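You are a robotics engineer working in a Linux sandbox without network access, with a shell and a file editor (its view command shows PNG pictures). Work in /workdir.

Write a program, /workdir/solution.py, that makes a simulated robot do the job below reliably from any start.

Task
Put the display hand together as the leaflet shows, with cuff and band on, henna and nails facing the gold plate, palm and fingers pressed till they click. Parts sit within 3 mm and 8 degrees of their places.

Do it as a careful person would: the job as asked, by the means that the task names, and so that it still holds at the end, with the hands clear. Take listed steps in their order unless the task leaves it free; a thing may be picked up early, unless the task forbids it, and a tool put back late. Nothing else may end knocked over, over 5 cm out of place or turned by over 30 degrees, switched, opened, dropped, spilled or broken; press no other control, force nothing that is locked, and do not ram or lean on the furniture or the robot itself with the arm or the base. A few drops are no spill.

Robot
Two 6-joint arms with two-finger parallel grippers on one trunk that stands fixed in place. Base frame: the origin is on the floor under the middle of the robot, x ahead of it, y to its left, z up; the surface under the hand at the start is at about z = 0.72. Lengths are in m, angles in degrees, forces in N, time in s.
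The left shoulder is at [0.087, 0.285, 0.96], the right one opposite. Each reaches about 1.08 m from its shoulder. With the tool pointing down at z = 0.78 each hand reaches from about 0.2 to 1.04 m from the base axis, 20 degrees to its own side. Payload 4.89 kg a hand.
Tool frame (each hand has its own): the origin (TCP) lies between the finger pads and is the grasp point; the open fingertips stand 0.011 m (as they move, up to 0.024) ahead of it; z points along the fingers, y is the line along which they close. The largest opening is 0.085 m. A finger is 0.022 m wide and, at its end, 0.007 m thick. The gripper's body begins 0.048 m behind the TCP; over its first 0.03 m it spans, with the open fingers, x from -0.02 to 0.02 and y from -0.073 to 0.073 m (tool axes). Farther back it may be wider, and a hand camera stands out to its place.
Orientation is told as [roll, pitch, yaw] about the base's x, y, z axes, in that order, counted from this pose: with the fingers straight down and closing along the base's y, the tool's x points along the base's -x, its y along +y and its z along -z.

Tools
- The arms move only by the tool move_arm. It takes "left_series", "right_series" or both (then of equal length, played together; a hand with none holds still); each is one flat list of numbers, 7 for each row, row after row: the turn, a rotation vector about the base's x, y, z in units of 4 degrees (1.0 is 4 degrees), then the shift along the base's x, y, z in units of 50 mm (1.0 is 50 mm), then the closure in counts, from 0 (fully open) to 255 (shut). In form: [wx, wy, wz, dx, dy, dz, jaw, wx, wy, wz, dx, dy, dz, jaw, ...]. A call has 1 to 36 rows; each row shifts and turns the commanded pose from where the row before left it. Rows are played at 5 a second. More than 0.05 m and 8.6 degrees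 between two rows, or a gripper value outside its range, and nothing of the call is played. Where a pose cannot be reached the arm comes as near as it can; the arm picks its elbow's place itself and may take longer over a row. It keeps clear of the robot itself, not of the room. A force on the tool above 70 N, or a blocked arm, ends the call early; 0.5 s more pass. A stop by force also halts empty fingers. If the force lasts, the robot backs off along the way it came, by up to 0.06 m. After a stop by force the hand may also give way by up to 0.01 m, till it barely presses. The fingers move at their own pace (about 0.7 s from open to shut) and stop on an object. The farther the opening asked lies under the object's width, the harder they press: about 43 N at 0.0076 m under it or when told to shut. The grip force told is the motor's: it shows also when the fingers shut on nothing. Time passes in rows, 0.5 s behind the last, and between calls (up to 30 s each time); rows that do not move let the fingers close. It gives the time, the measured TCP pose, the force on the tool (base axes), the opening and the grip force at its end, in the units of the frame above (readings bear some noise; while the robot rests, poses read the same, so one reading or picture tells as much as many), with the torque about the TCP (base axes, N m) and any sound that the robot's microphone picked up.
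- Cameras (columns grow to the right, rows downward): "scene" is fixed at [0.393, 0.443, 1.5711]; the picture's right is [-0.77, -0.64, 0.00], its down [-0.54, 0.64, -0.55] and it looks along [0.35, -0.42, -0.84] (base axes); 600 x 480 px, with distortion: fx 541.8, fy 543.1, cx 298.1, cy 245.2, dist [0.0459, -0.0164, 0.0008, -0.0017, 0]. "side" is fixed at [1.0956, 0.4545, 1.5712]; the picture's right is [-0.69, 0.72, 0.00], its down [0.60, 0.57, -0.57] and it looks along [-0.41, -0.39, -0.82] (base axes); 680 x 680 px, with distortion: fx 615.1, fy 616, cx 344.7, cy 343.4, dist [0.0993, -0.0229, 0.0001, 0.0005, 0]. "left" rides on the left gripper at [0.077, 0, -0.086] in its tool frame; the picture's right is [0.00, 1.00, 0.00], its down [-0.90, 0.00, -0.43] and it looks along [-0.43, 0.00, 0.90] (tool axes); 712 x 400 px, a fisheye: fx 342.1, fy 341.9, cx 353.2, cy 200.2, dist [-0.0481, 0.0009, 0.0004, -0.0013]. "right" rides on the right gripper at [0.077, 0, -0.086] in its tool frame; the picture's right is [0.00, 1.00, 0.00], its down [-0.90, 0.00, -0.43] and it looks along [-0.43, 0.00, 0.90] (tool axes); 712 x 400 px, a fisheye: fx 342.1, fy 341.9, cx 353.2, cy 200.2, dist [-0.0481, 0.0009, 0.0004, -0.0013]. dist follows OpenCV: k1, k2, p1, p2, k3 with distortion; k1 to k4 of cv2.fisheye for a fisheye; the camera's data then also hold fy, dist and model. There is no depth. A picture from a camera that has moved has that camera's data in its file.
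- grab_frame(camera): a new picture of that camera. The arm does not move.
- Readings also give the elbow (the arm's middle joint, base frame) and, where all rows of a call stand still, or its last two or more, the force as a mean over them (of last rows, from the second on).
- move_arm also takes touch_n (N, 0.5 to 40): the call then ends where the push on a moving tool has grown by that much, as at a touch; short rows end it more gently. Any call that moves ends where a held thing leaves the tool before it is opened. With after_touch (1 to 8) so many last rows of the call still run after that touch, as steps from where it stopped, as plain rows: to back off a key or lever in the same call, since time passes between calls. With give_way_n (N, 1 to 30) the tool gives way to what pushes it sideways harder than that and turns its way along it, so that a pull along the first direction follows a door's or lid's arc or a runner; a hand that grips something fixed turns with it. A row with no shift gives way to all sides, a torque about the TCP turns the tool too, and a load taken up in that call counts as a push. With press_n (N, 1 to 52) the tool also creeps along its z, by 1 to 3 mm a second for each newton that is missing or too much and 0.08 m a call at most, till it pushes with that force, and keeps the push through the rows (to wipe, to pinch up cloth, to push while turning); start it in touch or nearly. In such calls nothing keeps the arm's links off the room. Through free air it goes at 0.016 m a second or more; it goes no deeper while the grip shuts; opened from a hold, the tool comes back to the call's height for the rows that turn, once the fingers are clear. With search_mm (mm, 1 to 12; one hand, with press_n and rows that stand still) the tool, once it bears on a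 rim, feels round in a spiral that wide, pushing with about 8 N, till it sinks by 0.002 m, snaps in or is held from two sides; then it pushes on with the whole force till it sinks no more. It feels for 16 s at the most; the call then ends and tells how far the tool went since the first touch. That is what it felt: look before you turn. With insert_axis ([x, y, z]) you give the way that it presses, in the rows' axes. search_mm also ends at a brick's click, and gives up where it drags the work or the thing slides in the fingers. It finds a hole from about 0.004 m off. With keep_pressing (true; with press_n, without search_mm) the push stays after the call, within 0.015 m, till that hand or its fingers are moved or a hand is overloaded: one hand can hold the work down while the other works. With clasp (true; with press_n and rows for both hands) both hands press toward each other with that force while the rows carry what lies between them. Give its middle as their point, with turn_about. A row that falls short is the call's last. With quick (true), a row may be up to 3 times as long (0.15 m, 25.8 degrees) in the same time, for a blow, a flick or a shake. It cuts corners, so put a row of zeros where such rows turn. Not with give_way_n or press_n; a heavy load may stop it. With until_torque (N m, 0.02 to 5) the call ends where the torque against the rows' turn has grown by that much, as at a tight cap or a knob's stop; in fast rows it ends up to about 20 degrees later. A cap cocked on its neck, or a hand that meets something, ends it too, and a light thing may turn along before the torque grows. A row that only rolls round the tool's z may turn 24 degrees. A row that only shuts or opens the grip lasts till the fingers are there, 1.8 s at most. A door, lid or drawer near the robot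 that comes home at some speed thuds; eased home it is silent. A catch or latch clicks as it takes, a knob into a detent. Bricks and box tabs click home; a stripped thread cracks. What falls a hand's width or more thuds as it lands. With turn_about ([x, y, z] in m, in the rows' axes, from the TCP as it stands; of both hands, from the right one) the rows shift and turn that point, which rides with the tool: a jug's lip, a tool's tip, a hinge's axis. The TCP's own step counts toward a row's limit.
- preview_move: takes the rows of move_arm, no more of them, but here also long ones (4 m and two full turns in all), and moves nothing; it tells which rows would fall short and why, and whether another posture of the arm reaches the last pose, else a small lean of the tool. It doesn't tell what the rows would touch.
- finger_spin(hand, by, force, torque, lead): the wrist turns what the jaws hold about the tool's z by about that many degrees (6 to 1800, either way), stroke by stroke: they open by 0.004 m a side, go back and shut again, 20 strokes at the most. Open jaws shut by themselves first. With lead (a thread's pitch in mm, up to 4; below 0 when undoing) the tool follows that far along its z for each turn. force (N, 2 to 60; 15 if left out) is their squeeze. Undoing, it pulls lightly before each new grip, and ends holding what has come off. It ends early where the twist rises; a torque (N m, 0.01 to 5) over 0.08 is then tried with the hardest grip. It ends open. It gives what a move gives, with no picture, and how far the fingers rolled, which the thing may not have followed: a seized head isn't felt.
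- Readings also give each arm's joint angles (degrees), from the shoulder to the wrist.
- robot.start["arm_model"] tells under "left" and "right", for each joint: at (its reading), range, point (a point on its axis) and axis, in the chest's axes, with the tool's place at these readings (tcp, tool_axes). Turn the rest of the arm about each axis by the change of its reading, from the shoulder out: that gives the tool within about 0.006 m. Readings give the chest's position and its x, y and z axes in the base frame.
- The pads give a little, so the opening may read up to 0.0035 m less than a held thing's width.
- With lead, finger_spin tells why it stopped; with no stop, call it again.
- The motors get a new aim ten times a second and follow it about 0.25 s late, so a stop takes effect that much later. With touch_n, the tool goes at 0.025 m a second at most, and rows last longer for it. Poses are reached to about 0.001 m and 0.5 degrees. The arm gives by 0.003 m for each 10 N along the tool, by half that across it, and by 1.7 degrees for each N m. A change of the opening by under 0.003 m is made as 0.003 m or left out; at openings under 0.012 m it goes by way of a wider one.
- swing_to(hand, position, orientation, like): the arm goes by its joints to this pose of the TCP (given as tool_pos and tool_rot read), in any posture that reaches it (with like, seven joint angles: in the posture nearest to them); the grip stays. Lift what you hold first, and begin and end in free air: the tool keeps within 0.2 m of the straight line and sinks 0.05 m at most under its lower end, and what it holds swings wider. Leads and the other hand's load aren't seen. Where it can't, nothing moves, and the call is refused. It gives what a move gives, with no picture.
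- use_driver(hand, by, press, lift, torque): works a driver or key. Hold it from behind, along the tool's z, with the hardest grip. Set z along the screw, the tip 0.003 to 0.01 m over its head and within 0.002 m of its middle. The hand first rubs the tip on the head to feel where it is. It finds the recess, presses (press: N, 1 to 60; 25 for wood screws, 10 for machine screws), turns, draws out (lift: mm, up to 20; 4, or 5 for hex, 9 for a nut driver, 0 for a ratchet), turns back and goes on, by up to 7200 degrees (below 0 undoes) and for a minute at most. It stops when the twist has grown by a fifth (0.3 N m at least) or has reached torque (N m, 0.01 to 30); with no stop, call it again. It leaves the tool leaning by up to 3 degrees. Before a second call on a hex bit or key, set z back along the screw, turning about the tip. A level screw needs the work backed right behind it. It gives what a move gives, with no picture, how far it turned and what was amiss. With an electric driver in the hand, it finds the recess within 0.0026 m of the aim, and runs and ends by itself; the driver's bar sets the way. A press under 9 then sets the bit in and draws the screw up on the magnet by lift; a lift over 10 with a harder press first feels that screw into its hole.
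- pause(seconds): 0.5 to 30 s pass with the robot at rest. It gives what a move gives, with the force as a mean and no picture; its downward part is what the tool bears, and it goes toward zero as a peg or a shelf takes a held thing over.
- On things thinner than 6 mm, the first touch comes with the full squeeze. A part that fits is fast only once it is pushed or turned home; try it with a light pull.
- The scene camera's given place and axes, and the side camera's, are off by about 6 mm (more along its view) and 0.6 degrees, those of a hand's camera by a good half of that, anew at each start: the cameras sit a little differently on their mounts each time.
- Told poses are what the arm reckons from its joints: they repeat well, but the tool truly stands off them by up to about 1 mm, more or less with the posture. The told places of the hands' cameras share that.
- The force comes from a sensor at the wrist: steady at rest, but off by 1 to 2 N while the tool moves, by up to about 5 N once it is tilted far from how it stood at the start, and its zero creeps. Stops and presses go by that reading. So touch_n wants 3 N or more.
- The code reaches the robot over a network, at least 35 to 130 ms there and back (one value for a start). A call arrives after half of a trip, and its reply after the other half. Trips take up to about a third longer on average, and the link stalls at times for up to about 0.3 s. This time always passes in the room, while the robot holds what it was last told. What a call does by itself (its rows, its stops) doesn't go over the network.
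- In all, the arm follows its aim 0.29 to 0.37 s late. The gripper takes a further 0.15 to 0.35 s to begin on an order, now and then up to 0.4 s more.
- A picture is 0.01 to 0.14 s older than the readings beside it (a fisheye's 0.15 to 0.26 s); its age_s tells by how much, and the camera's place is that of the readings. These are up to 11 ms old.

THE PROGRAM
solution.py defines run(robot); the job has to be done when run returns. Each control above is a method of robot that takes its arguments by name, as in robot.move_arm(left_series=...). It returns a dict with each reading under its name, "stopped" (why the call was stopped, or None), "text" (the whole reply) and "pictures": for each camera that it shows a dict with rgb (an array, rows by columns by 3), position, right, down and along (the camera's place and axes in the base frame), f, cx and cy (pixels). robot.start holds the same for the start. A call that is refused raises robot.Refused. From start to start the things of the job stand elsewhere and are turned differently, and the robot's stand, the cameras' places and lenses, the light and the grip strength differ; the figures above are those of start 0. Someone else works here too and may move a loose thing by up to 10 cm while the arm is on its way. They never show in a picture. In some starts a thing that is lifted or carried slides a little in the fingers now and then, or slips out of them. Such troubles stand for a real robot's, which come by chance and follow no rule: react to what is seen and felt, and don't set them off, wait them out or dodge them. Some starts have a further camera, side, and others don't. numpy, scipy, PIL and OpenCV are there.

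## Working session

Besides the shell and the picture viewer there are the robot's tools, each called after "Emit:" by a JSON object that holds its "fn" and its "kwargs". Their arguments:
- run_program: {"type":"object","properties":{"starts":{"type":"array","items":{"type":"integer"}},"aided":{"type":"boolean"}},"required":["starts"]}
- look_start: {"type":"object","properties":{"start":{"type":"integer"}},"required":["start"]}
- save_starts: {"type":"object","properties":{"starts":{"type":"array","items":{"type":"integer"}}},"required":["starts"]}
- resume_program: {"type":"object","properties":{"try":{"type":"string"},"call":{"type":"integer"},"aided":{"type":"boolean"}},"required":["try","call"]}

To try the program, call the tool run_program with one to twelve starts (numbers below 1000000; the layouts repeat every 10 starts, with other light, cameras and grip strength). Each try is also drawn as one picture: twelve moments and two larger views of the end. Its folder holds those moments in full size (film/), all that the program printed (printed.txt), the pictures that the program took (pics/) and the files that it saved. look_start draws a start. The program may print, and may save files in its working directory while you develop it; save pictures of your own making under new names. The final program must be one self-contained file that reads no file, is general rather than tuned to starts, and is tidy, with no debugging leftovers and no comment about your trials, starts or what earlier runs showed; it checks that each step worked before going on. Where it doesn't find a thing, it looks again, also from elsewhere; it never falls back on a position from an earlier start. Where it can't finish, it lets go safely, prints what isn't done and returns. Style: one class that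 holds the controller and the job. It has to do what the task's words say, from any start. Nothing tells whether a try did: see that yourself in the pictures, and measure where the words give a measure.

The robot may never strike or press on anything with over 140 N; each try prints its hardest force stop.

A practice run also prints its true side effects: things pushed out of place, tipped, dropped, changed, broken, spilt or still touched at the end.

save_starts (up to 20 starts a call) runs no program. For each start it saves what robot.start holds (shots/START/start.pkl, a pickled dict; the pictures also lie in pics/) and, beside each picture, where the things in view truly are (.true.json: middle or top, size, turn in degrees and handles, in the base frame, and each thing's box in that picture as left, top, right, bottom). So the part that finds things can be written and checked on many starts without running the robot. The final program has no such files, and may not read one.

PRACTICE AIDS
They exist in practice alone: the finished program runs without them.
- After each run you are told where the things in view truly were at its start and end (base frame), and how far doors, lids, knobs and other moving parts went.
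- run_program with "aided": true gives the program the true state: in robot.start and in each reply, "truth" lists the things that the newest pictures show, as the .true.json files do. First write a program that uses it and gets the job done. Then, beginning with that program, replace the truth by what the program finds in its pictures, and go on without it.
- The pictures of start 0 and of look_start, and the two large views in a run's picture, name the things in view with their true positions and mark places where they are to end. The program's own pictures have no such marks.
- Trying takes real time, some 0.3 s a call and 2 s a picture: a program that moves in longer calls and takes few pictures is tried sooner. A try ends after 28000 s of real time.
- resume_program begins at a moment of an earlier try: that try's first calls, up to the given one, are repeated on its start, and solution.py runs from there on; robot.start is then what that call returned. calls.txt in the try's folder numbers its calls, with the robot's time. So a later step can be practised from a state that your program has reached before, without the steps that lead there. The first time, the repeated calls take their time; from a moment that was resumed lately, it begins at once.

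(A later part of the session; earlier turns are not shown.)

```bash
cd /workdir && cat src/c_shapes.py src/d_vision.py src/e_motion.py
```

```text
    # ---- Shapes: each is a list of solids, and a solid is a stack of rings (mm) with a finish between each two ----

    @staticmethod
    def lathe(profile, finish=WOOD, at=(0, 0, 0), sides=24):
        angles = np.arange(sides) * 2 * np.pi / sides
        rings = [np.column_stack([r * np.cos(angles), r * np.sin(angles), np.full(sides, z)]) for r, z in profile]
        return np.array(rings) + at, finish

    @staticmethod
    def slab(outline, low, high, bevel=0.0, finish=WOOD):
        """A prism over an anticlockwise outline, with its edges rounded by bevel."""
        corners = np.array(outline, float)
        sides = unit(np.roll(corners, -1, 0) - corners)
        inward = sides[:, ::-1] * [-1, 1]
        before = np.roll(inward, 1, 0)
        mitre = (inward + before) / (1 + np.sum(inward * before, 1, keepdims=True))
        steps = [(1, 0), (0.3, 0.3), (0, 1)] if bevel else [(0, 0)]
        levels = [(corners + a * bevel * mitre, low + b * bevel) for a, b in steps]
        levels += [(corners + a * bevel * mitre, high - b * bevel) for a, b in steps[::-1]]
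        middle = np.broadcast_to(corners.mean(0), corners.shape)
        levels = [(middle, low), *levels, (middle, high)]
        return np.array([np.column_stack([ring, np.full(len(ring), z)]) for ring, z in levels]), finish

    @classmethod
    def block(cls, low, high, bevel=0.0, finish=BARE):
        outline = [(low[0], low[1]), (high[0], low[1]), (high[0], high[1]), (low[0], high[1])]
        return cls.slab(outline, low[2], high[2], bevel, finish)

    @staticmethod
    def mesh(solids):
        """Triangles, points on the surface, and points along the edges with the faces on either side."""
        triangles, skin, edges = [], [], []
        for rings, finish in solids:
            here = rings * MM
            ahead = np.roll(here, -1, 1)
            a, b, c, d = here[:-1], ahead[:-1], ahead[1:], here[1:]
            triangles += [np.stack(three, 2).reshape(-1, 3, 3) for three in ((a, b, c), (a, c, d))]
            finish = np.broadcast_to(np.reshape(finish, (-1, 1, 1)), (*a.shape[:2], 1))
            face = np.concatenate([unit(np.cross(c - a, d - b)), finish], 2)
            edges.append(np.concatenate([a, d, np.roll(face, 1, 1), face], 2).reshape(-1, 14))
            edges.append(np.concatenate([b[1:], a[1:], face[:-1], face[1:]], 2).reshape(-1, 14))
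            for p, q, r, s in zip(*(corner.reshape(-1, 3) for corner in (a, b, c, d))):
                u = np.linspace(0, 1, int(max(norm(q - p), norm(r - s)) / (3 * MM)) + 2)[:, None, None]
                v = np.linspace(0, 1, int(max(norm(s - p), norm(r - q)) / (3 * MM)) + 2)[:, None]
                skin.append(((p + u * (q - p)) * (1 - v) + (s + u * (r - s)) * v).reshape(-1, 3))
        triangles, skin, edges = np.vstack(triangles), np.vstack(skin), np.vstack(edges)
        area = norm(np.cross(triangles[:, 1] - triangles[:, 0], triangles[:, 2] - triangles[:, 0]), axis=1)
        counts = np.ceil(norm(edges[:, 3:6] - edges[:, :3], axis=1) / (2 * MM)).astype(int)
        share = np.concatenate([(np.arange(n) + 0.5) / max(n, 1) for n in counts])[:, None]
        edges = np.repeat(edges, counts, 0)
        way = edges[:, 3:6] - edges[:, :3]
        low, high = skin.min(0), skin.max(0)
        return Record(triangles=triangles[area > 1e-10], low=low, high=high, middle=(low + high) / 2,
                      round=np.ptp([*high[:2], *-low[:2]]) < 0.1 * MM,
                      skin=skin[np.unique(np.round(skin / (3 * MM)), axis=0, return_index=True)[1]],
                      points=edges[:, :3] + share * way, tangents=unit(way),
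                      lengths=norm(way, axis=1) / np.repeat(counts, counts),
                      normals=np.stack([edges[:, 6:9], edges[:, 10:13]], 1), finishes=edges[:, [9, 13]])

    def finger_solids(self, finger):
        neck = finger.length - 8.4
        heights = [16 + (finger.length - 16) * share for share in (0, 0.36, 0.396, 0.615, 0.651)]
        shaft = [(np.interp(z, [16, neck], [8.05, 6.9]), z) for z in heights]
        dome = [(6.9 * np.cos(a), neck + 7.6 * np.sin(a)) for a in np.linspace(0, np.pi / 2, 6)]
        rings, _ = self.lathe([(0, 0.4), (9.2, 0.4), (9.2, 16), *shaft, *dome])
        rings[4:] = apply(turn(-finger.bend * Y, 16 * Z), rings[4:])
        return [(rings, [WOOD] * 4 + [MARK, WOOD, MARK] + [WOOD] * 6)]

    def kit(self):
        def pin(radius, x, z):
            profile = [(radius + 0.3, 0.05), (radius, 0.05), (radius, 10.5), (radius - 0.8, 12), (0, 12)]
            return self.lathe(profile, [WOOD, METAL, METAL, METAL], (x, 0, z), 16)

        def hoop(inner, outer, height, sides):
            mid = (inner + outer) / 2
            profile = [(mid, 0), (outer, 0), (outer, height), (inner, height), (inner, 0), (mid, 0)]
            return [self.lathe(profile, [WOOD, WOOD, LIT, WOOD, WOOD], sides=sides)]

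        body, _ = self.slab(PALM_OUTLINE, -12, 12, bevel=2.5)
        body[[0, -1], :, 1] = 24
        solids = {name: self.finger_solids(finger) for name, finger in FINGERS.items()}
        solids["palm"] = [(apply(turn(90 * X), body), WOOD)] + [pin(3, *finger.seat) for finger in FINGERS.values()]
        solids["stand"] = [self.block((-59.6, -49.6, 0.5), (59.6, 49.6, 20), 2, WOOD), pin(3.5, -11.5, 66), pin(3.5, 11.5, 66),
                           self.lathe([(25, 20.05), (24.2, 20.05), (22.5, 65.7), (0, 66)], [MARK, WOOD, LIT], sides=48)]
        solids["cuff"] = hoop(26.3, 29.9, 15.5, 48)
        solids["band"] = hoop(8.5, 10.7, 8, 24)
        solids["peg"] = [self.lathe([(0, 0), (3, 0), (3, 11), (2, 12), (0, 12)], sides=16)]
        solids["post"] = [self.lathe([(0, -10), (10, -10), (10, 0), (6, 0), (6, 5), (0, 5)])]
        solids["pads"] = [self.block((-11.8, y, -27.9), (10.2, y + 7.5, 9.6)) for y in (-50.05, 42.55)]
        return {name: self.mesh(parts) for name, parts in solids.items()}

    @staticmethod
    def tip(width):
        """How far the fingertips stand ahead of the TCP at an opening."""
        return np.sqrt(0.057 ** 2 - (width / 2 - 0.0063) ** 2) - 0.033

    def gripper_boxes(self, width):
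        """Boxes (low and high corner, tool frame) that hold the gripper; the first two are its pads."""
        gap, tip = width / 2 / MM, self.tip(width) / MM
        jaw = [[(-11, gap, tip - 37.5), (11, gap + 7.5, tip)],
               [(-8, gap + 7, tip - 38), (8, gap + 14, tip - 5)],
               [(-19.5, gap + 1, tip - 58), (19.5, gap + 31, tip - 38)],
               [(-19.5, min(gap, 8), -96), (19.5, 63 + gap / 4, tip - 58)]]
        boxes = [np.sort(np.multiply(box, [1, side, 1]), 0) for box in jaw for side in (1, -1)]
        boxes += [[(-25, -40, -80), (25, 40, -48)], [(-38, -38, -200), (38, 38, -80)],
                  [(-56, -19, -123), (-30, 19, -79)], [(38, -10, -128), (66, 10, -102)],
                  [(62, -20, -119), (101, 20, -87)]]
        return np.array(boxes, float) * MM

    # ---- Measuring in pictures ----

    @staticmethod
    def project(view, points):
        x, y, z = np.moveaxis(apply(inv(view.pose), points), -1, 0)
        radius = np.hypot(x, y) + 1e-12
        angle = np.arctan2(radius, z)
        scale = angle * np.polyval([*view.dist[::-1], 1], angle ** 2) / radius
        return np.stack([x * scale, y * scale], -1) * view.focal + view.centre

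    @staticmethod
    def rays(view, pixels):
        """Unit rays through pixels, in the camera's axes."""
        flat = (pixels - view.centre) / view.focal
        angle = radius = norm(flat, axis=-1, keepdims=True) + 1e-12
        for _ in range(8):
            angle = radius / np.polyval([*view.dist[::-1], 1], angle ** 2)
        return np.concatenate([flat * np.sin(angle) / radius, np.cos(angle)], -1)

    @staticmethod
    def colours(view, pixels):
        return cv2.remap(view.image, pixels.astype(np.float32), None, cv2.INTER_LINEAR)

    @staticmethod
    def warmth(colours):
        """Red against blue, which shade hardly changes: high for wood and gold, low for felt."""
        return np.log((colours[..., 0] + 6) / (colours[..., 2] + 6))

    @staticmethod
    def framed(view, pixels, border=4):
        inside = (pixels > border) & (pixels < np.array(view.image.shape[1::-1]) - border - 1)
        return inside.all(-1) & (norm(pixels - view.centre, axis=-1) < view.focal[0] - border)

    @staticmethod
    def hidden(eye, points, triangles, slack=0.7 * MM):
        """Which points lie behind one of the triangles, seen from the eye."""
        sight = points - eye
        sight = (sight - slack * unit(sight)).astype(np.float32)
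        a, b, c = np.moveaxis(triangles - eye, 1, 0)
        walls = np.stack([np.cross(b, c), np.cross(c, a), np.cross(a, b)])
        volume = np.sum(a * walls[0], 1)
        facing = volume < -1e-14
        weights = (walls[:, facing] / volume[facing, None]).astype(np.float32) @ sight.T
        return ((weights.min(0) > 0) & (weights.sum(0) > 1)).any(0)

    def outline(self, view, shape, pose, screens):
        """The edge points that a view shows, their pixels, the way across them and the finishes on that way."""
        eye = view.pose[:3, 3]
        front = np.einsum("nij,nj->ni", shape.normals, apply(inv(pose), eye) - shape.points) > 0
        convex = np.sum(np.cross(shape.normals[:, 0], shape.normals[:, 1]) * shape.tangents, 1) > 0
        drawn = front.all(1) & (shape.finishes[:, 0] != shape.finishes[:, 1])
        chosen = np.flatnonzero(drawn | ((front[:, 0] != front[:, 1]) & convex))
        points = apply(pose, shape.points[chosen])
        pixels = self.project(view, points)
        along = self.project(view, points + MM * shape.tangents[chosen] @ pose[:3, :3].T) - pixels
        finishes = np.where(front[chosen], shape.finishes[chosen], -1)
        seen = self.framed(view, pixels) & ~self.hidden(eye, points, np.vstack([apply(pose, shape.triangles), screens]))
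        spans = np.minimum(norm(along, axis=1) * shape.lengths[chosen] / MM / 4, 1)
        return points[seen], pixels[seen], (unit(along)[:, ::-1] * [-1, 1])[seen], finishes[seen], spans[seen]

    def edges_across(self, view, pixels, across, finishes, reach):
        """The offsets (pixels) of the picture's edges on the way across each edge point, and how well they suit it."""
        steps = np.arange(-reach - 1.5, reach + 1.6, 0.5)
        colours = self.colours(view, pixels[:, None] + steps[:, None] * across[:, None])
        red, green, blue = np.moveaxis(colours[:, 2:] - colours[:, :-2], -1, 0)
        light = (red + green + blue) / 3
        strength = np.sqrt(0.4 * light ** 2 + (red - blue) ** 2 + (green - (red + blue) / 2) ** 2)
        before, peak, after = strength[:, :-2], strength[:, 1:-1], strength[:, 2:]
        offsets = steps[2:-2] + np.clip(0.25 * (before - after) / (before - 2 * peak + after - 1e-6), -0.5, 0.5)
        warming = (self.warmth(colours[:, 4:]) - self.warmth(colours[:, :-4]))
        warm = np.isin(finishes, (WOOD, LIT, MARK)).astype(float)
        shade = np.select([finishes == MARK, finishes == LIT], [-1.0, 1.0]) * warm.all(1, keepdims=True)
        suits = np.clip(1 + 12 * (np.diff(warm) * warming - 0.06), 0.2, 1) ** np.abs(np.diff(warm))
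        suits *= np.diff(shade) * light[:, 1:-1] >= 0
        contrast = suits * peak / (colours[:, 2:-2].mean(-1) + 25) * ((peak >= before) & (peak > after))
        merit = contrast ** 2 / (contrast ** 2 + 0.04 ** 2) * np.sqrt(contrast / (contrast.max(1, keepdims=True) + 1e-9))
        return offsets, merit

    def fit(self, shape, guess, views, slack=(5, 5, 5, 8, 8, 8), reaches=(9, 5, 3), screens=(), focus=None):
        """Moves a shape till its edges lie on the pictures' edges. Returns its pose and the share of edges found.

        slack is how far (mm, degrees; base axes) the guess may be off; edges near the focus count the most.
        """
        pose, share = guess, 0.0
        prior = np.diag(1 / np.square(slack, dtype=float))
        prior[3:, 3:] += 1e4 * shape.round * np.outer(guess[:3, 2], guess[:3, 2])
        for reach in reaches:
            middle = apply(pose, shape.middle)
            found = []
            for view in views:
                points, pixels, across, finishes, spans = self.outline(view, shape, pose, np.vstack([view.screens, *screens]))
                if len(points) < 5:
                    continue
                slope = np.column_stack([np.sum((self.project(view, points + 0.1 * MM * axis) - pixels) * across, 1) * 10
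                                         for axis in (X, Y, Z)])
                slope = np.hstack([slope, np.radians(np.cross((points - middle) / MM, slope))])
                if focus is not None:
                    spans = spans / (1 + (norm(points - focus, axis=1) / 0.02) ** 2)
                found.append((slope, spans, *self.edges_across(view, pixels, across, finishes, reach)))
            if not found:
                return guess, 0.0
            slope, spans, offsets, merit = map(np.concatenate, zip(*found))
            gone = np.concatenate([(middle - apply(guess, shape.middle)) / MM, turn_between(guess, pose)])
            step = np.zeros(6)
            for spread in np.geomspace(0.6 * reach, max(0.15 * reach, 0.7), 7):
                belief = merit * np.exp(-0.5 * ((offsets - (slope @ step)[:, None]) / spread) ** 2)
                total = belief.sum(1) + 1e-9
                weighted = slope.T * (spans * total / (total + 0.25))
                step = np.linalg.solve(weighted @ slope + prior, weighted @ (np.sum(belief * offsets, 1) / total) - prior @ gone)
            pose = shift(step[:3] * MM) @ turn(step[3:], middle) @ pose
            match = merit * np.exp(-0.5 * (offsets - (slope @ step)[:, None]) ** 2)
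            share = np.average(match.max(1), weights=spans)
        return pose, share

    # ---- The arms: kinematics, room to move, paths ----

    def tool(self, hand):
        pose = shift(self.reading[hand + "_tool_pos"])
        pose[:3, :3] = Rotation.from_euler("xyz", self.reading[hand + "_tool_rot"], degrees=True).as_matrix() * [-1, 1, -1]
        return pose

    def width(self, hand):
        return float(np.clip(self.reading[hand + "_gripper_width"], 0, WIDE))

    def force(self, hand):
        return np.array(self.reading[hand + "_ft_force"], float)

    @staticmethod
    def other(hand):
        return HANDS[hand == "left"]

    @staticmethod
    def posture(hand, pose):
        """The wrist's three angles and the links (start, end, radius) with the elbow up; None where out of reach."""
        pose = MIRROR[hand] @ pose @ MIRROR[hand]
        across, _, ahead, place = pose[:3].T
        flange = place - 0.242 * ahead - ARM_FOOT
        if norm(flange[:2]) < 0.2:
            return None
        swing = np.degrees(np.arctan2(flange[1], flange[0]) + np.arcsin(0.134 / norm(flange[:2])))
        out, side = heading(swing), heading(swing + 90)
        dip = np.degrees(np.arctan2(-ahead @ out, -ahead[2]))
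        axis = heading(swing, dip)
        wrist = flange - 0.1 * axis + 0.134 * side
        fold = (wrist @ wrist - 0.425 ** 2 - 0.392 ** 2) / (2 * 0.425 * 0.392)
        if not -0.9 < fold < 0.99:
            return None
        elbow = np.arccos(fold)
        lift = np.degrees(np.arctan2(wrist @ out, wrist[2]) - np.arctan2(0.392 * np.sin(elbow), 0.425 + 0.392 * fold))
        yaw = np.degrees(np.arccos(np.clip(-ahead @ side, -1, 1)))
        roll = np.degrees(np.arctan2(across @ np.cross(ahead, axis), -across @ axis))
        if abs(roll) > 168 or not 15 < yaw < 165 or not -60 < lift + np.degrees(elbow) - dip < 265:
            return None
        bend = 0.425 * heading(swing, lift - 90)
        links = [(-0.138 * side, bend - 0.138 * side, 0.065), (bend - 0.15 * side, bend, 0.065),
                 (bend - 0.007 * side, wrist - 0.007 * side, 0.048), (wrist + 0.015 * side, wrist - 0.134 * side, 0.048),
                 (flange - 0.125 * axis, flange, 0.048), (flange - 0.025 * ahead, flange + 0.05 * ahead, 0.045)]
        ends = apply(MIRROR[hand], np.array([link[:2] for link in links]) + ARM_FOOT)
        return Record(wrist=np.array([dip, yaw, roll]), ends=ends, radii=np.array([link[2] for link in links]))

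    @staticmethod
    def pose_from_wrist(hand, place, wrist):
        """The tool's pose at a place with the wrist at these angles."""
        place = apply(MIRROR[hand], place)
        dip, (yaw, roll) = wrist[0], np.radians(wrist[1:])
        x, y, _ = place - ARM_FOOT
        swing = np.degrees(np.arctan2(y, x) + np.arcsin(np.clip((0.134 + 0.242 * np.cos(yaw)) / np.hypot(x, y), -1, 1)))
        axis = heading(swing, dip)
        ahead = heading(swing, dip + 90) * np.sin(yaw) - heading(swing + 90) * np.cos(yaw)
        return MIRROR[hand] @ frame(place, ahead, np.cross(ahead, axis) * np.sin(roll) - axis * np.cos(roll)) @ MIRROR[hand]

    @staticmethod
    def balls(points, radius=0.0):
        points = np.reshape(points, (-1, 3))
        return np.column_stack([points, np.broadcast_to(radius, len(points))])

    def link_balls(self, posture, count=6):
        ends = posture.ends[:count]
        return self.balls(np.linspace(ends[:, 0], ends[:, 1], 12, axis=1), np.repeat(posture.radii[:count], 12))

    def arm_balls(self, hand, pose, width):
        """An arm and its gripper as balls (x, y, z, radius)."""
        boxes = self.gripper_boxes(width)
        grid = np.array(list(product((0, 0.5, 1), (0, 0.5, 1), (0, 0.33, 0.67, 1))))
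        gripper = self.balls(apply(pose, boxes[:, :1] + grid * np.diff(boxes, axis=1)))
        posture = self.posture(hand, pose)
        return np.vstack([gripper, self.link_balls(posture)]) if posture else gripper

    def placed(self, but=()):
        """The poses of the parts on the table and on the stand, by name."""
        riders = {name: self.poses["stand"] @ pose for name, pose in self.fitted.items() if "stand" in self.poses}
        return {name: pose for name, pose in {**self.poses, **riders}.items() if name not in but}

    def things(self, but=()):
        """All that stands on the table, as balls."""
        placed = [*self.placed([*but, *self.fitted] if "stand" in but else but).items()]
        placed += [("peg", pose) for pose in self.pegs]
        return np.vstack([self.clutter] + [self.balls(apply(pose, self.shapes[name].skin)) for name, pose in placed])

    def obstacles(self, hand, but=()):
        other = self.other(hand)
        balls = [self.things(but), self.arm_balls(other, self.tool(other), self.width(other))]
        load = self.held[other]
        if load and load.name not in but:
            balls.append(self.balls(apply(self.tool(other) @ load.pose, self.shapes[load.name].skin)))
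        return np.vstack(balls)

    @staticmethod
    def box_gap(pose, boxes, balls, limit=0.05):
        """The least gap between boxes, given in a frame at pose, and balls; no more than limit."""
        points = apply(inv(pose), balls[:, :3])
        reach = limit + balls[:, 3:]
        near = ((points > boxes[:, 0].min(0) - reach) & (points < boxes[:, 1].max(0) + reach)).all(1)
        outside = np.maximum(boxes[:, :1] - points[near], points[near] - boxes[:, 1:])
        gaps = norm(np.maximum(outside, 0), axis=2) + np.minimum(outside.max(2), 0) - balls[near, 3]
        return gaps.min(initial=limit)

    def bodies(self, pose, width, load):
        """The gripper and its load, each as a frame and boxes in it."""
        bodies = [(pose, self.gripper_boxes(width))]
        if load:
            bodies.append((pose @ load.pose, np.array([[self.shapes[load.name].low, self.shapes[load.name].high]])))
        return bodies

    def headroom(self, pose, width, load=None):
        """How high over the table the lowest point of the gripper and its load is."""
        return min(at[2, 3] + (boxes * at[2, :3]).min(1).sum(1).min() for at, boxes in self.bodies(pose, width, load)) - self.table

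    def room(self, hand, pose, width, balls, load=None, height=-0.002):
        """The least gap that the arm, its gripper and its load leave at a pose; the links count as 15 mm thicker."""
        posture = self.posture(hand, pose)
        if not posture or self.headroom(pose, width, load) < height:
            return -1.0
        around = np.vstack([balls, self.link_balls(posture, 3)])
        gaps = [self.box_gap(*body, around) for body in self.bodies(pose, width, load)]
        for (start, end), radius in zip(posture.ends, posture.radii + 0.015):
            bottom = min(start[2], end[2]) - radius
            high = balls[balls[:, 2] + balls[:, 3] > bottom - 0.05]
            share = np.clip((high[:, :3] - start) @ (end - start) / np.sum((end - start) ** 2), 0, 1)
            gap = norm(high[:, :3] - start - share[:, None] * (end - start), axis=1) - high[:, 3] - radius
            gaps.append(gap.min(initial=bottom - self.table))
        return min(gaps)

    def sweep(self, hand, stations):
        """Poses, a row apart, through stations (place and wrist angles)."""
        poses = []
        for start, end in zip(stations, stations[1:]):
            count = int(norm(end[:3] - start[:3]) / 0.03 + norm(end[3:] - start[3:]) / 8) + 1
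            poses += [self.pose_from_wrist(hand, *np.split(station, 2)) for station in np.linspace(start, end, count + 1)[1:]]
        return poses

    def routes(self, hand, goal, height):
        """Paths to the goal that touch nothing: straight, over the top, then by random detours."""
        here, width, load, balls = self.tool(hand), self.width(hand), self.held[hand], self.obstacles(hand)
        _, lift, _, elbow, bow, yaw, roll = self.reading[hand + "_joint angles"]
        start = np.array([*here[:3, 3], lift + elbow - bow, yaw, roll])
        end = np.array([*goal[:3, 3], *self.posture(hand, goal).wrist])
        places = np.array([start[:3], end[:3]])
        gaps = np.array([self.room(hand, pose, width, balls, load, -1) for pose in (here, goal)]).clip(-0.005)
        heights = np.array([self.headroom(pose, width, load) for pose in (here, goal)])

        def free(pose):
            away = norm(places - pose[:3, 3], axis=1)
            if gaps[0] <= -0.005 and not self.posture(hand, pose):
                return away[0] < 0.12
            floor = min(height, *(heights - 0.002 + 0.4 * away))
            return self.room(hand, pose, width, balls, load, floor) > min(0.018, *(gaps - 0.002 + 0.15 * away))

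        rises = [np.array([0, 0, rise, 0, 0, 0]) for rise in (0.04, 0.1, 0.18)]
        detours = [[]] + [[start + a * rise, end + b * rise] for rise in rises for a, b in ((1, 1), (1, 0), (0, 1))]
        scatter = np.random.default_rng(0).normal(size=(150, 2, 6)) * [0.1, 0.1, 0.06, 25, 20, 25] + rises[1]
        detours += list(np.linspace(start, end, 4)[1:3] + scatter * np.linspace(0.4, 1.4, 150)[:, None, None])
        for detour in detours:
            poses = self.sweep(hand, [start, *detour, end])
            if all(free(pose) for first in (2, 0, 1, 3) for pose in poses[first::4]):
                yield poses
```

```bash
cd /workdir && cat src/f_move.py src/g_look.py
```

```text
    # ---- Moving ----

    def call(self, control, **arguments):
        self.reading = getattr(self.robot, control)(**arguments)
        self.clicked |= any(sound in str(self.reading.get("heard")) for sound in ("snap", "click"))
        for hand, load in self.held.items():
            if load and self.width(hand) < load.width - 0.006:
                self.held[hand] = None
                raise RuntimeError(f"the {load.name} slipped out of the {hand} hand")

    def rows(self, hand, poses, step=0.045, spin_step=8.4):
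        rows, last = [], self.tool(hand)
        for pose in poses:
            spin, way = turn_between(last, pose), pose[:3, 3] - last[:3, 3]
            count = int(max(norm(spin) / spin_step, norm(way) / step)) + 1
            rows += [[*spin / count / 4, *way / count / 0.05, self.closure[hand]]] * count
            last = pose
        return rows

    def play(self, hand, rows, **guard):
        """Plays rows to their end, or to a touch where the guard asks for that."""
        for first in range(0, len(rows), 36):
            self.call("move_arm", **{hand + "_series": np.ravel(rows[first:first + 36]).tolist()}, **guard)
            if self.reading["stopped"] and not guard:
                raise RuntimeError(self.reading["stopped"])
            if self.reading["stopped"]:
                return False
        return True

    def allowed(self, hand, poses):
        """Whether the robot itself expects to get through these poses."""
        rows = self.rows(hand, poses[::-(len(poses) // 36 + 1)][::-1], step=4, spin_step=360)
        return "fall short" not in self.robot.preview_move(**{hand + "_series": np.ravel(rows).tolist()})["text"]

    def glide(self, hand, goal, step=0.015, **guard):
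        return self.play(hand, self.rows(hand, [goal], step), **guard)

    def nudge(self, hand, way, step=0.015, **guard):
        return self.glide(hand, shift(way) @ self.tool(hand), step, **guard)

    def miss(self, hand, goal):
        return norm(self.tool(hand)[:3, 3] - goal[:3, 3])

    def settle(self, hand, goal):
        for _ in range(4):
            if self.miss(hand, goal) < 0.15 * MM and norm(turn_between(self.tool(hand), goal)) < 0.2:
                break
            self.play(hand, self.rows(hand, [goal] * 3, 0.01, 5))

    def reach(self, hand, goal, height=0.09):
        """Goes to the goal, at least height over the table on the way. False where there is no way."""
        if not self.posture(hand, goal):
            return False
        for poses in islice(self.routes(hand, goal, height), 4):
            if self.allowed(hand, poses):
                self.play(hand, self.rows(hand, poses + [goal] * 2))
                if self.miss(hand, goal) > 0.01:
                    raise RuntimeError(f"the {hand} arm fell short")
                return True
        return False

    def travel(self, hand, goal, height=0.09):
        if not self.reach(hand, goal, height):
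            raise RuntimeError(f"no clear way for the {hand} arm")

    def park(self, hand):
        goal = MIRROR[hand] @ frame((0.42, 0.5, self.table + 0.33), -Z, -X) @ MIRROR[hand]
        if self.miss(hand, goal) > 0.02:
            self.travel(hand, goal)

    def grip(self, hand, opening):
        closure = float(np.interp(opening, OPENINGS, CLOSURES).round())
        if closure != self.closure[hand]:
            self.closure[hand] = closure
            self.play(hand, [[0] * 6 + [closure]] * 4)

    # ---- Taking pictures ----

    @staticmethod
    def told_camera(picture):
        return frame(picture["position"], picture["along"], picture["right"])

    def box_triangles(self, pose, boxes):
        low, size = boxes[:, None, :1] - MM, np.diff(boxes, axis=1)[:, None] + 2 * MM
        return apply(pose, (low + self.cube * size).reshape(-1, 3, 3))

    def look(self, hand):
        self.call("pause", seconds=0.5)
        picture = self.robot.grab_frame(camera=hand)["pictures"][hand]
        other = self.other(hand)
        screens = [self.box_triangles(self.tool(hand), self.gripper_boxes(self.width(hand))[:8]),
                   self.box_triangles(self.tool(other), self.gripper_boxes(self.width(other)))]
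        return Record(pose=self.told_camera(picture) @ self.corrections[hand], screens=np.vstack(screens),
                      image=cv2.GaussianBlur(np.asarray(picture["rgb"], np.float32) * self.gains[hand], (0, 0), 0.6),
                      focal=np.array([picture["f"], picture["fy"]]), centre=np.array([picture["cx"], picture["cy"]]),
                      dist=np.array(picture["dist"]))

    def aimed(self, hand, target, azimuth, dip, distance, stoop):
        """The tool's pose for its camera to see a target in this direction, stoop degrees over the picture's middle."""
        camera = frame(target - distance * heading(azimuth, dip), heading(azimuth, dip + stoop), heading(azimuth - 90))
        return camera @ inv(self.mounts[hand] @ self.corrections[hand])

    def look_at(self, hand, target, azimuth, dip, distance, height=0.09, stoop=0):
        """A picture of the target from the free place that comes nearest to the one asked for."""
        balls = self.obstacles(hand)
        changes = product((0, -7, 7, -15, 15, -30, 30, -50, 50, -80, 80), (0, 8, -8, 20, -20), (0, 0.02, 0.05, 0.1, 0.17))
        for aside, steeper, farther in sorted(changes, key=lambda change: norm(np.divide(change, (15, 12, 0.04)))):
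            goal = self.aimed(hand, target, azimuth + aside, dip + steeper, distance + farther, stoop)
            if (self.room(hand, goal, self.width(hand), balls, self.held[hand], height) > 0.015
                    and self.reach(hand, goal, height)):
                return self.look(hand)
        raise RuntimeError(f"no place for the {hand} camera")

    @staticmethod
    def bearing(hand, point):
        x, y, _ = point - apply(MIRROR[hand], ARM_FOOT)
        return np.degrees(np.arctan2(y, x))

    @staticmethod
    def stretch(hand, points):
        return norm((points - apply(MIRROR[hand], ARM_FOOT))[..., :2], axis=-1)

    # ---- Calibrating the hand cameras, and mapping what stands around ----

    def match(self, views):
        """Features seen in two views: the views' numbers and the two rays."""
        sift, features = cv2.SIFT_create(contrastThreshold=0.015), []
        for view in views:
            spots, marks = sift.detectAndCompute(view.image.mean(2).clip(0, 255).astype(np.uint8), None)
            features.append((np.array([spot.pt for spot in spots]) - 0.25, marks))
        numbers, pixels = [], []
        for i, j in combinations(range(len(views)), 2):
            for best, second in cv2.BFMatcher().knnMatch(features[i][1], features[j][1], k=2):
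                a, b = features[i][0][best.queryIdx], features[j][0][best.trainIdx]
                if best.distance < 0.72 * second.distance and norm(a - b) > 5:
                    numbers.append((i, j))
                    pixels.append((a, b))
        if len(numbers) < 50:
            raise RuntimeError("too little to see for calibrating a camera")
        return np.array(numbers), self.rays(views[0], np.array(pixels))

    def calibrate(self, hand, views):
        """Finds how the camera sits on its mount, corrects the views, and returns the points seen in two of them.

        The features fix the camera's turn, and the gripper's own pads its place.
        """
        numbers, rays = self.match(views)
        told, pivot = np.array([view.pose for view in views]), inv(self.mounts[hand])[:3, 3]

        def correction(numbers6):
            return turn(numbers6[3:], pivot) @ shift(numbers6[:3] * MM)

        def sights(numbers6):
            cameras = (told @ correction(numbers6))[numbers]
            return cameras[..., :3, 3], np.einsum("nkij,nkj->nki", cameras[..., :3, :3], rays)

        def misses(numbers6):
            eyes, ways = sights(numbers6)
            planes = np.cross(unit(np.diff(eyes, axis=1)), ways)
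            return views[0].focal[0] * np.sum(planes[:, 0] * ways[:, 1], 1) / norm(planes, axis=(1, 2))

        good = np.abs(misses(np.zeros(6))) < 12
        rough = least_squares(lambda x: np.append(misses(x)[good], x / 10), np.zeros(6), loss="soft_l1", f_scale=0.5).x
        blend = Record(**{**vars(views[0]), "image": np.mean([view.image for view in views], 0),
                          "pose": self.mounts[hand] @ correction(rough),
                          "screens": self.box_triangles(np.eye(4), self.gripper_boxes(WIDE)[2:8])})
        pads, _ = self.fit(self.shapes["pads"], np.eye(4), [blend], (3, 3, 3, FIXED, FIXED, FIXED))
        place = rough[:3] - pads[:3, 3] @ blend.pose[:3, :3] / MM
        spin = least_squares(lambda x: misses(np.append(place, x))[good], rough[3:], loss="cauchy", f_scale=0.4).x
        fine = np.append(place, spin)
        self.corrections[hand] = self.corrections[hand] @ correction(fine)
        for view in views:
            view.pose = view.pose @ correction(fine)
        eyes, ways = sights(fine)
        normal = np.cross(ways[:, 0], ways[:, 1])
        depth = np.sum(np.cross(eyes[:, 1] - eyes[:, 0], ways[:, 1]) * normal, 1) / np.sum(normal ** 2, 1)
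        sure = (np.abs(misses(fine)) < 1) & (norm(normal, axis=1) > 0.2) & (depth > 0.08)
        return (eyes[:, 0] + depth[:, None] * ways[:, 0])[sure]

    def overview(self, hand):
        """Pictures of the table from high up and from many sides; from other places with each further try."""
        self.park(self.other(hand))
        self.grip(hand, WIDE)
        sights = {"left": [(0.45, 0.25, -70, 80), (0.45, -0.02, -125, 65), (0.62, -0.02, -90, 85), (0.75, -0.1, -100, 60),
                           (0.95, -0.08, -55, 60), (1.0, 0.1, -15, 68), (0.72, 0.03, 0, 62), (0.72, 0.2, 30, 80)],
                  "right": [(0.7, -0.05, 10, 55), (0.7, -0.15, -40, 55), (0.65, -0.12, -85, 65), (0.6, 0, 0, 85),
                            (0.55, 0.05, 80, 75)]}[hand]
        sights = sights + self.chance.uniform(-1, 1, np.shape(sights)) * [0.02, 0.02, 10, 2] * min(self.tries, 3)
        return [self.look_at(hand, np.array([x, y, self.table]), azimuth, dip, 0.38 / np.sin(np.radians(dip)), 0.27)
                for x, y, azimuth, dip in sights]
```

```bash
cd /workdir && cat src/h_find.py
```

```text
    # ---- Finding the parts ----

    def plan_view(self, views, grid, height):
        """The colours that the views show on a level grid over the table, and how much each of them counts."""
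        points = np.dstack([grid, np.full(grid.shape[:2], self.table + height)])
        colours, weights = [], []
        for view in views:
            eye, pixels = view.pose[:3, 3], self.project(view, points)
            steepness = unit(eye - points)[..., 2]
            seen = self.framed(view, pixels) & (steepness > 0.5)
            seen[seen] = ~np.concatenate([self.hidden(eye, some, view.screens) for some in np.array_split(points[seen], 20)])
            colours.append(self.colours(view, pixels))
            weights.append(seen * steepness ** 2 + 1e-9)
        return np.array(colours), np.array(weights)

    def wood_map(self, views, grid, height, least=0.04):
        """Near 1 where all views show wood or gold at that height, near 0 over felt and bare table."""
        colours, weights = self.plan_view(views, grid, height)
        wood = np.clip((self.warmth(colours) - least) / 0.22, 0.03, 1)
        return (np.average(np.sqrt(wood), 0, weights) ** 2 * (weights.sum(0) > 0.01)).astype(np.float32)

    @staticmethod
    def grid(low, high, cell):
        return np.dstack(np.meshgrid(np.arange(low[0], high[0], cell), np.arange(low[1], high[1], cell)))

    def balance(self, hand, views):
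        """Sets the camera's colour gains so that the table comes out grey."""
        colours, weights = self.plan_view(views, self.grid(*WORK_AREA, 0.01), 0)
        colours = colours[(weights > 0.01) & (colours.max(-1) < 248)]
        table = np.median(colours[colours.mean(1) > np.percentile(colours.mean(1), 65)], 0)
        gains = (table.mean() / table).astype(np.float32)
        self.gains[hand] = self.gains[hand] * gains
        for view in views:
            view.image = view.image * gains

    def find_board(self, views):
        grid = self.grid(*WORK_AREA, 2 * CELL)
        colours, weights = self.plan_view(views, grid, FELT)
        blue = (self.warmth(colours) < -0.3) & (colours[..., 2] > 1.2 * colours[..., 1])
        blue = (np.average(blue, 0, weights) > 0.5) & (weights.sum(0) > 0.01)
        count, labels, stats, _ = cv2.connectedComponentsWithStats(blue.astype(np.uint8))
        if count < 2:
            raise RuntimeError("the board is not to be seen")
        middle, size, angle = cv2.minAreaRect(grid[labels == 1 + stats[1:, -1].argmax()].astype(np.float32))
        angle = (angle + 90 * (size[0] >= size[1])) % 180 - 90
        pose = shift((*middle, self.table)) @ turn(angle * Z)
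        if "post" in self.poses:
            self.poses["post"] = pose @ inv(self.board.pose) @ self.poses["post"]
        self.board = Record(pose=pose, half=np.sort(size)[::-1] / 2 + 0.012, home=self.board.home if self.board else pose)

    def off_board(self, points):
        """How far points lie beside the board; negative over it."""
        return (np.abs(apply(inv(self.board.pose), points)[..., :2]) - self.board.half).max(-1)

    def level(self, point):
        return self.table + FELT * (self.off_board(point) < 0)

    def rested(self, name, pose):
        """The pose, set upright and raised or lowered onto its support where it is all but so."""
        if pose[2, 2] > 0.997 and np.ptp(self.level(apply(pose, self.shapes[name].skin))) == 0:
            pose = frame(apply(pose, self.shapes[name].middle), Z, pose[:3, 0]) @ shift(-self.shapes[name].middle)
        skin = apply(pose, self.shapes[name].skin)
        gap = np.min(skin[:, 2] - self.level(skin))
        if name == "band" and gap > POST / 2:
            gap -= POST
        return shift(-gap * Z) @ pose if abs(gap) < 3 * MM and np.ptp(self.level(skin)) == 0 else pose

    def find_leaflet(self, points):
        """The leaning sheet among the points that were seen in two views, as balls."""
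        points = points[(np.abs(points - (0.75, 0, self.table + 0.25)) < (0.5, 0.45, 0.17)).all(1)]
        best = points[:0]
        for a, b, c in np.random.default_rng(0).choice(points, (300, 3)) if len(points) else []:
            normal = unit(np.cross(b - a, c - a))
            flat = points[np.abs((points - a) @ normal) < 3 * MM]
            if norm(normal[:2]) > 0.4 and len(flat) > len(best):
                best = flat
        if len(best) < 50:
            raise RuntimeError("the leaflet is not to be seen")
        sheet = best[cKDTree(best).query(best, 6)[0][:, -1] < 0.03]
        normal = np.linalg.svd(sheet - sheet.mean(0), full_matrices=False)[2][2]
        normal *= np.sign(normal[2])
        plane = frame(sheet.mean(0), normal, np.cross(Z, normal))
        spread = apply(inv(plane), sheet)
        foot = (self.table - plane[2, 3]) / plane[2, 1]
        face = self.grid((spread[:, 0].min() - 0.02, foot), spread.max(0)[:2] + (0.02, 0.04), 0.008).reshape(-1, 2)
        return self.balls(apply(plane, np.column_stack([face, np.full(len(face), -0.004)])), 0.006)

    def map_clutter(self, views):
        """The leaflet, the board's rim and, as low columns, whatever else stands beside the board."""
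        grid = self.grid(*WORK_AREA, 0.01)
        colours, weights = self.plan_view(views, grid, 0.045)
        spots = np.dstack([grid, np.full(grid.shape[:2], self.table)])
        self.clutter = self.leaflet
        strange = ((np.average(np.abs(self.warmth(colours)) > 0.3, 0, weights) > 0.6) & (weights.sum(0) > 0.01)
                   & (self.off_board(spots) > 0.01) & (cKDTree(self.things()[:, :2]).query(grid)[0] > 0.02))
        strange = cv2.dilate(cv2.erode(strange.astype(np.uint8), np.ones((5, 5))), np.ones((3, 3))) > 0
        columns = self.balls([spots[strange] + up * Z for up in (0.02, 0.035, 0.05)], 0.008)
        corners = np.array([(1, 1, 1), (-1, 1, 1), (-1, -1, 1), (1, -1, 1)]) * [*self.board.half + MM, FELT - 2.5 * MM]
        rim = self.balls(apply(self.board.pose, np.linspace(corners, np.roll(corners, 1, 0), 120)))
        self.clutter = np.vstack([self.leaflet, columns, rim])

    def rests(self, name):
        """The ways in which a part lies or stands: its pose over the support, and the turns that tell it apart."""
        around = range(0, 360, 10)
        if name == "thumb":
            ways = [(89, 13, around), (-89, -13, around), (0, 0, around[::3])]
        elif name in FINGERS:
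            ways = [(92, 0, around), (0, 0, [0])]
        elif name == "palm":
            ways = [(tip, 0, range(0, 360, 8)) for tip in (90, -90, 0)]
        else:
            ways = [(0, 0, range(0, 180, 5) if name == "stand" else [0])]
        for tip, roll, yaws in ways:
            pose = turn(tip * X) @ turn(roll * Z) @ shift(-self.shapes[name].middle)
            yield shift(-apply(pose, self.shapes[name].skin)[:, 2].min() * Z) @ pose, yaws

    def footprint(self, name, pose, corner, size, above=-np.inf):
        mask = np.zeros(size, np.uint8)
        triangles = apply(pose, self.shapes[name].triangles)
        for triangle in triangles[triangles[..., 2].max(1) > above]:
            cv2.fillConvexPoly(mask, np.int32((triangle[:, :2] - corner) / CELL * 16), 1, shift=4)
        return mask

    def guesses(self, name, grid, maps):
        """The resting poses whose footprint stands out best in the low or the high wood map."""
        half = int(norm(self.shapes[name].high - self.shapes[name].low) / 2 / CELL) + 5
        for rest, yaws in self.rests(name):
            upright = rest[2, 2] > 0.9 and name in (*FINGERS, "palm")
            mask = self.footprint(name, rest, -half * CELL, (2 * half + 1,) * 2, SLICES[1] - FELT if upright else -1)
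            core = mask if name == "cuff" else cv2.erode(mask, cv2.getStructuringElement(cv2.MORPH_CROSS, (3, 3)))
            border = cv2.dilate(mask, cv2.getStructuringElement(cv2.MORPH_ELLIPSE, (7, 7))) - mask
            if name == "band":
                cv2.circle(border, (half, half), 5, 0, -1)
            template = np.float32(core / core.sum() - border / border.sum())
            turned = [cv2.warpAffine(template, cv2.getRotationMatrix2D((half, half), -yaw, 1), mask.shape) for yaw in yaws]
            scores = np.array([cv2.filter2D(maps[int(upright)], -1, kernel) for kernel in turned])
            for _ in range({"stand": 4, "cuff": 4, "peg": 14}.get(name, 9)):
                k, row, column = np.unravel_index(scores.argmax(), scores.shape)
                if scores[k, row, column] < 0.12:
                    break
                spot = np.array([*grid[row, column], 0])
                pose = shift(spot + self.level(spot) * Z) @ turn(yaws[k] * Z)
                variants = [np.eye(4)]
                if name == "band":
                    variants.append(shift(0.01 * Z))
                elif name in FINGERS and not upright:
                    variants.append(turn(180 * Z))
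                for variant in variants:
                    yield scores[k, row, column], pose @ variant @ rest
                alike = np.cos(np.radians(np.array(yaws) - yaws[k])) > (0.9 if name == "palm" else -2)
                scores[alike[:, None, None] & (norm(grid - spot[:2], axis=2) < 0.014)] = 0

    def candidates(self, name, views, grid, maps, screens=()):
        """Fitted poses of a part with their scores."""
        shape = self.shapes[name]
        for contrast, guess in self.guesses(name, grid, maps):
            middle = apply(guess, shape.middle)
            near = [view for view in views if self.framed(view, self.project(view, middle), 15)]
            near.sort(key=lambda view: norm(view.pose[:3, 3] - middle))
            slack = (3, 3, 0.1, 0.1, 0.1, 0.1) if name == "peg" else (4, 4, 2, 4, 4, 8)
            pose, share = self.fit(shape, guess, near[:4], slack, (9, 7, 4, 3)[name != "palm":], screens)
            if name in FINGERS and share > 0.35:
                pose, agreement = self.face_nail(name, pose, near[:4])
                share += 0.15 * agreement
            yield Record(name=name, pose=pose, share=share, score=share + 0.5 * contrast)

    def unexplained(self, wood):
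        """A wood map without the parts that have been found."""
        for name, pose in self.placed(["post", *self.fitted]).items():
            wood = wood * (cv2.dilate(self.footprint(name, pose, WORK_AREA[0], wood.shape), None) == 0)
        return wood

    def find_parts(self, views, names):
        """Finds the named parts in pictures of the whole table, the large ones first; no two may overlap."""
        grid = self.grid(*WORK_AREA, CELL)
        free = cKDTree(self.leaflet[self.leaflet[:, 2] > self.table + 0.015, :2]).query(grid)[0] > 0.006
        maps = [self.wood_map(views, grid, height) * free for height in SLICES]
        for group in (["stand"], ["palm"], ["cuff"], list(FINGERS), ["band"]):
            maps = [self.unexplained(wood) for wood in maps]
            found = [each for name in group if name in names for each in self.candidates(name, views, grid, maps)]
            for each in sorted(found, key=lambda each: -each.score):
                if each.name not in self.poses and each.share > 0.4 and not self.overlaps(each.name, each.pose):
                    self.poses[each.name] = self.rested(each.name, each.pose)
                    self.log("found", each.name, each.pose, each.share, each.score)

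    def find_stand(self, views, before):
        """Finds the stand, first where it was before; if it was moved, it is taken to be turned as little as can be."""
        if before is None:
            self.find_parts(views, ["stand"])
            return self.face_plate(views)
        self.poses["stand"] = before
        self.poses["stand"], share = self.fit(self.shapes["stand"], before, views, (4, 4, FIXED, FIXED, FIXED, 4),
                                              screens=self.screens(["stand"]))
        self.log("stand", "stand", self.poses["stand"], share)
        if share < 0.45:
            del self.poses["stand"]
            self.find_parts(views, ["stand"])
            if self.place("stand")[:3, 0] @ before[:3, 0] < 0:
                self.poses["stand"] = self.poses["stand"] @ turn(180 * Z)

    def survey(self, views=None):
        """Finds everything on the table anew."""
        views = views or self.overview("left")
        self.find_board(views)
        before, self.poses = self.poses, {name: self.poses[name] for name in self.poses.keys() & {"post"}}
        try:
            self.find_stand(views, before.get("stand"))
        except RuntimeError:
            self.poses = before
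            raise
        self.find_parts(views, [name for name in PARTS if name not in self.fitted])
        self.find_pegs(views)
        for name in list(self.poses):
            self.note_holder(name)
        self.map_clutter(views)

    def note_holder(self, name):
        """A band that lies raised over the board tells where its post is, and a finger that stands there, its peg."""
        pose = self.poses[name]
        if self.off_board(pose[:3, 3]) < 0 and self.upright(name):
            if name in FINGERS:
                self.pegs.append(pose)
            elif name == "band" and pose[2, 3] > self.table + FELT + POST / 2:
                self.poses["post"] = shift(pose[:3, 3])

    def find_pegs(self, views):
        grid = self.grid(*WORK_AREA, CELL)
        wood = self.unexplained(self.wood_map(views, grid, SLICES[0], -0.25))
        wood[self.off_board(np.dstack([grid, wood])) > -0.015] = 0
        found = self.candidates("peg", views, grid, [wood], self.screens())
        self.pegs = [each.pose for each in found if each.score > 0.7 and not self.overlaps("peg", each.pose)]

    def screens(self, but=()):
        return [apply(pose, self.shapes[name].triangles) for name, pose in self.placed(but).items()]

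    def face_plate(self, views):
        """Turns the stand's pose round if the gold plate is on its other side. Tells whether the views show that."""
        evidence = 0
        for view, (sign, yaw) in product(views, ((1, 0), (-1, 180))):
            pose = self.place("stand") @ turn(yaw * Z)
            points = apply(pose, [[(x * MM, -0.05, z * MM) for x in range(-50, 51, 2)] for z in (8, 10, 12)])
            pixels = self.project(view, points)
            squareness = unit(points[1, 25] - view.pose[:3, 3]) @ pose[:3, 1]
            if squareness > 0.15 and self.framed(view, pixels).all() and not self.hidden(view.pose[:3, 3], points[1], view.screens).any():
                colours = self.colours(view, pixels).mean(0)
                yellow = (colours[:, 1] - colours[:, 2]) / (colours.sum(1) + 15)
                evidence += sign * squareness * (yellow[16:35].mean() - yellow[np.r_[:8, -8:0]].mean() - 0.04)
        if evidence < 0:
            self.poses["stand"] = self.poses["stand"] @ turn(180 * Z)
        return abs(evidence) > 0.01

    @staticmethod
    def nail_likeness(colours, name):
        """How surely colours are those of a finger's nail, by their hue as it departs from the wood's."""
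        hue = np.log((colours[..., ::2] + 12) / (colours[..., 1:2] + 12)) - WOOD_HUE
        way = heading(FINGERS[name].nail)[:2]
        return np.clip((hue @ way - 0.2) / 0.25, 0, 1) * np.clip((unit(hue) @ way - 0.8) / 0.1, 0, 1)

    def fingertip_sights(self, end, views):
        """Rays at a fingertip (a point in mm and a way, in the tip's frame), their colours, and where they meet wood."""
        window, sights = self.grid((-0.012,) * 2, (0.012,) * 2, 0.4 * MM), []
        for view in views:
            eye = view.pose[:3, 3]
            points = end[:3, 3] + window @ frame(eye, end[:3, 3] - eye, view.pose[:3, 0])[:3, :2].T
            pixels = self.project(view, points)
            seen = self.framed(view, pixels)
            seen[seen] = ~self.hidden(eye, points[seen], view.screens)
            sights.append((points[seen], unit(points[seen] - eye), self.colours(view, pixels)[seen]))
        points, ways, colours = map(np.concatenate, zip(*sights))
        points, ways, wood = apply(inv(end), points) / MM, ways @ end[:3, :3], np.full(len(points), -40.0)
        for _ in range(40):
            at = points + wood[:, None] * ways
            wood += np.minimum(norm(np.maximum(at * [1, 1, 0.91], [-np.inf, -np.inf, 0]), axis=1) - 6.95, 5)
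        return points, ways, colours, wood

    def face_nail(self, name, pose, views):
        """Rolls a finger's pose till its nail covers the nail-coloured pixels. Returns it and how well they agree."""
        finger = FINGERS[name]
        end = pose @ turn(-finger.bend * Y, 0.016 * Z) @ shift((finger.length - 8.4) * MM * Z)
        points, ways, colours, wood = self.fingertip_sights(end, views)

        def nail(roll):
            local = np.diag(1 / np.append(NAIL_SIZE, 1)) @ inv(turn(roll * Z) @ shift(NAIL_PLACE))
            start, way = apply(local, points), ways @ local[:3, :3].T
            a, b = np.sum(way * way, 1), np.sum(start * way, 1)
            inside = 1 - np.sum(start * start, 1) + b * b / a
            entry = -b / a - np.sqrt(np.maximum(inside, 0) / a)
            return np.clip(0.5 + 3 * inside, 0, 1) * np.clip(0.5 + 3 * (wood - entry), 0, 1)

        covers = {roll: nail(roll) for roll in range(-180, 180, 6) if abs(roll) < 30 or not finger.bend}
        likeness = self.nail_likeness(colours, name) * np.max(list(covers.values()), 0)
        agreement, roll = max((2 * cover @ likeness / (cover @ cover + likeness @ likeness + 10), roll)
                              for roll, cover in covers.items())
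        if agreement < 0.25:
            return pose, agreement
        # The border between varnish and wood tells the roll best, whatever is behind the finger.
        weights = np.where(wood < 15, 1, 0.03)
        pure = [np.average(colours, 0, weights * share + 1e-9)
                for share in (covers[roll] * likeness, (1 - covers[roll]) * (1 - likeness) * (wood < 15))]
        amounts = np.maximum(colours @ np.linalg.pinv(pure), 1e-6)
        varnish = np.where(wood < 15, amounts[:, 0] / amounts.sum(1), likeness)
        roll = min(roll + np.arange(-12, 12.1, 0.5), key=lambda roll: weights @ (nail(roll) - varnish) ** 2)
        return end @ turn(roll * Z) @ inv(end) @ pose, agreement

    def overlaps(self, name, pose):
        others = [apply(at, self.shapes[other].skin)[:, :2] for other, at in self.poses.items()
                  if other != name and (name, other) != ("band", "post")]
        mine = apply(pose, self.shapes[name].skin)[:, :2]
        return bool(others) and np.mean(cKDTree(np.vstack(others)).query(mine)[0] < 2 * MM) > 0.3
```

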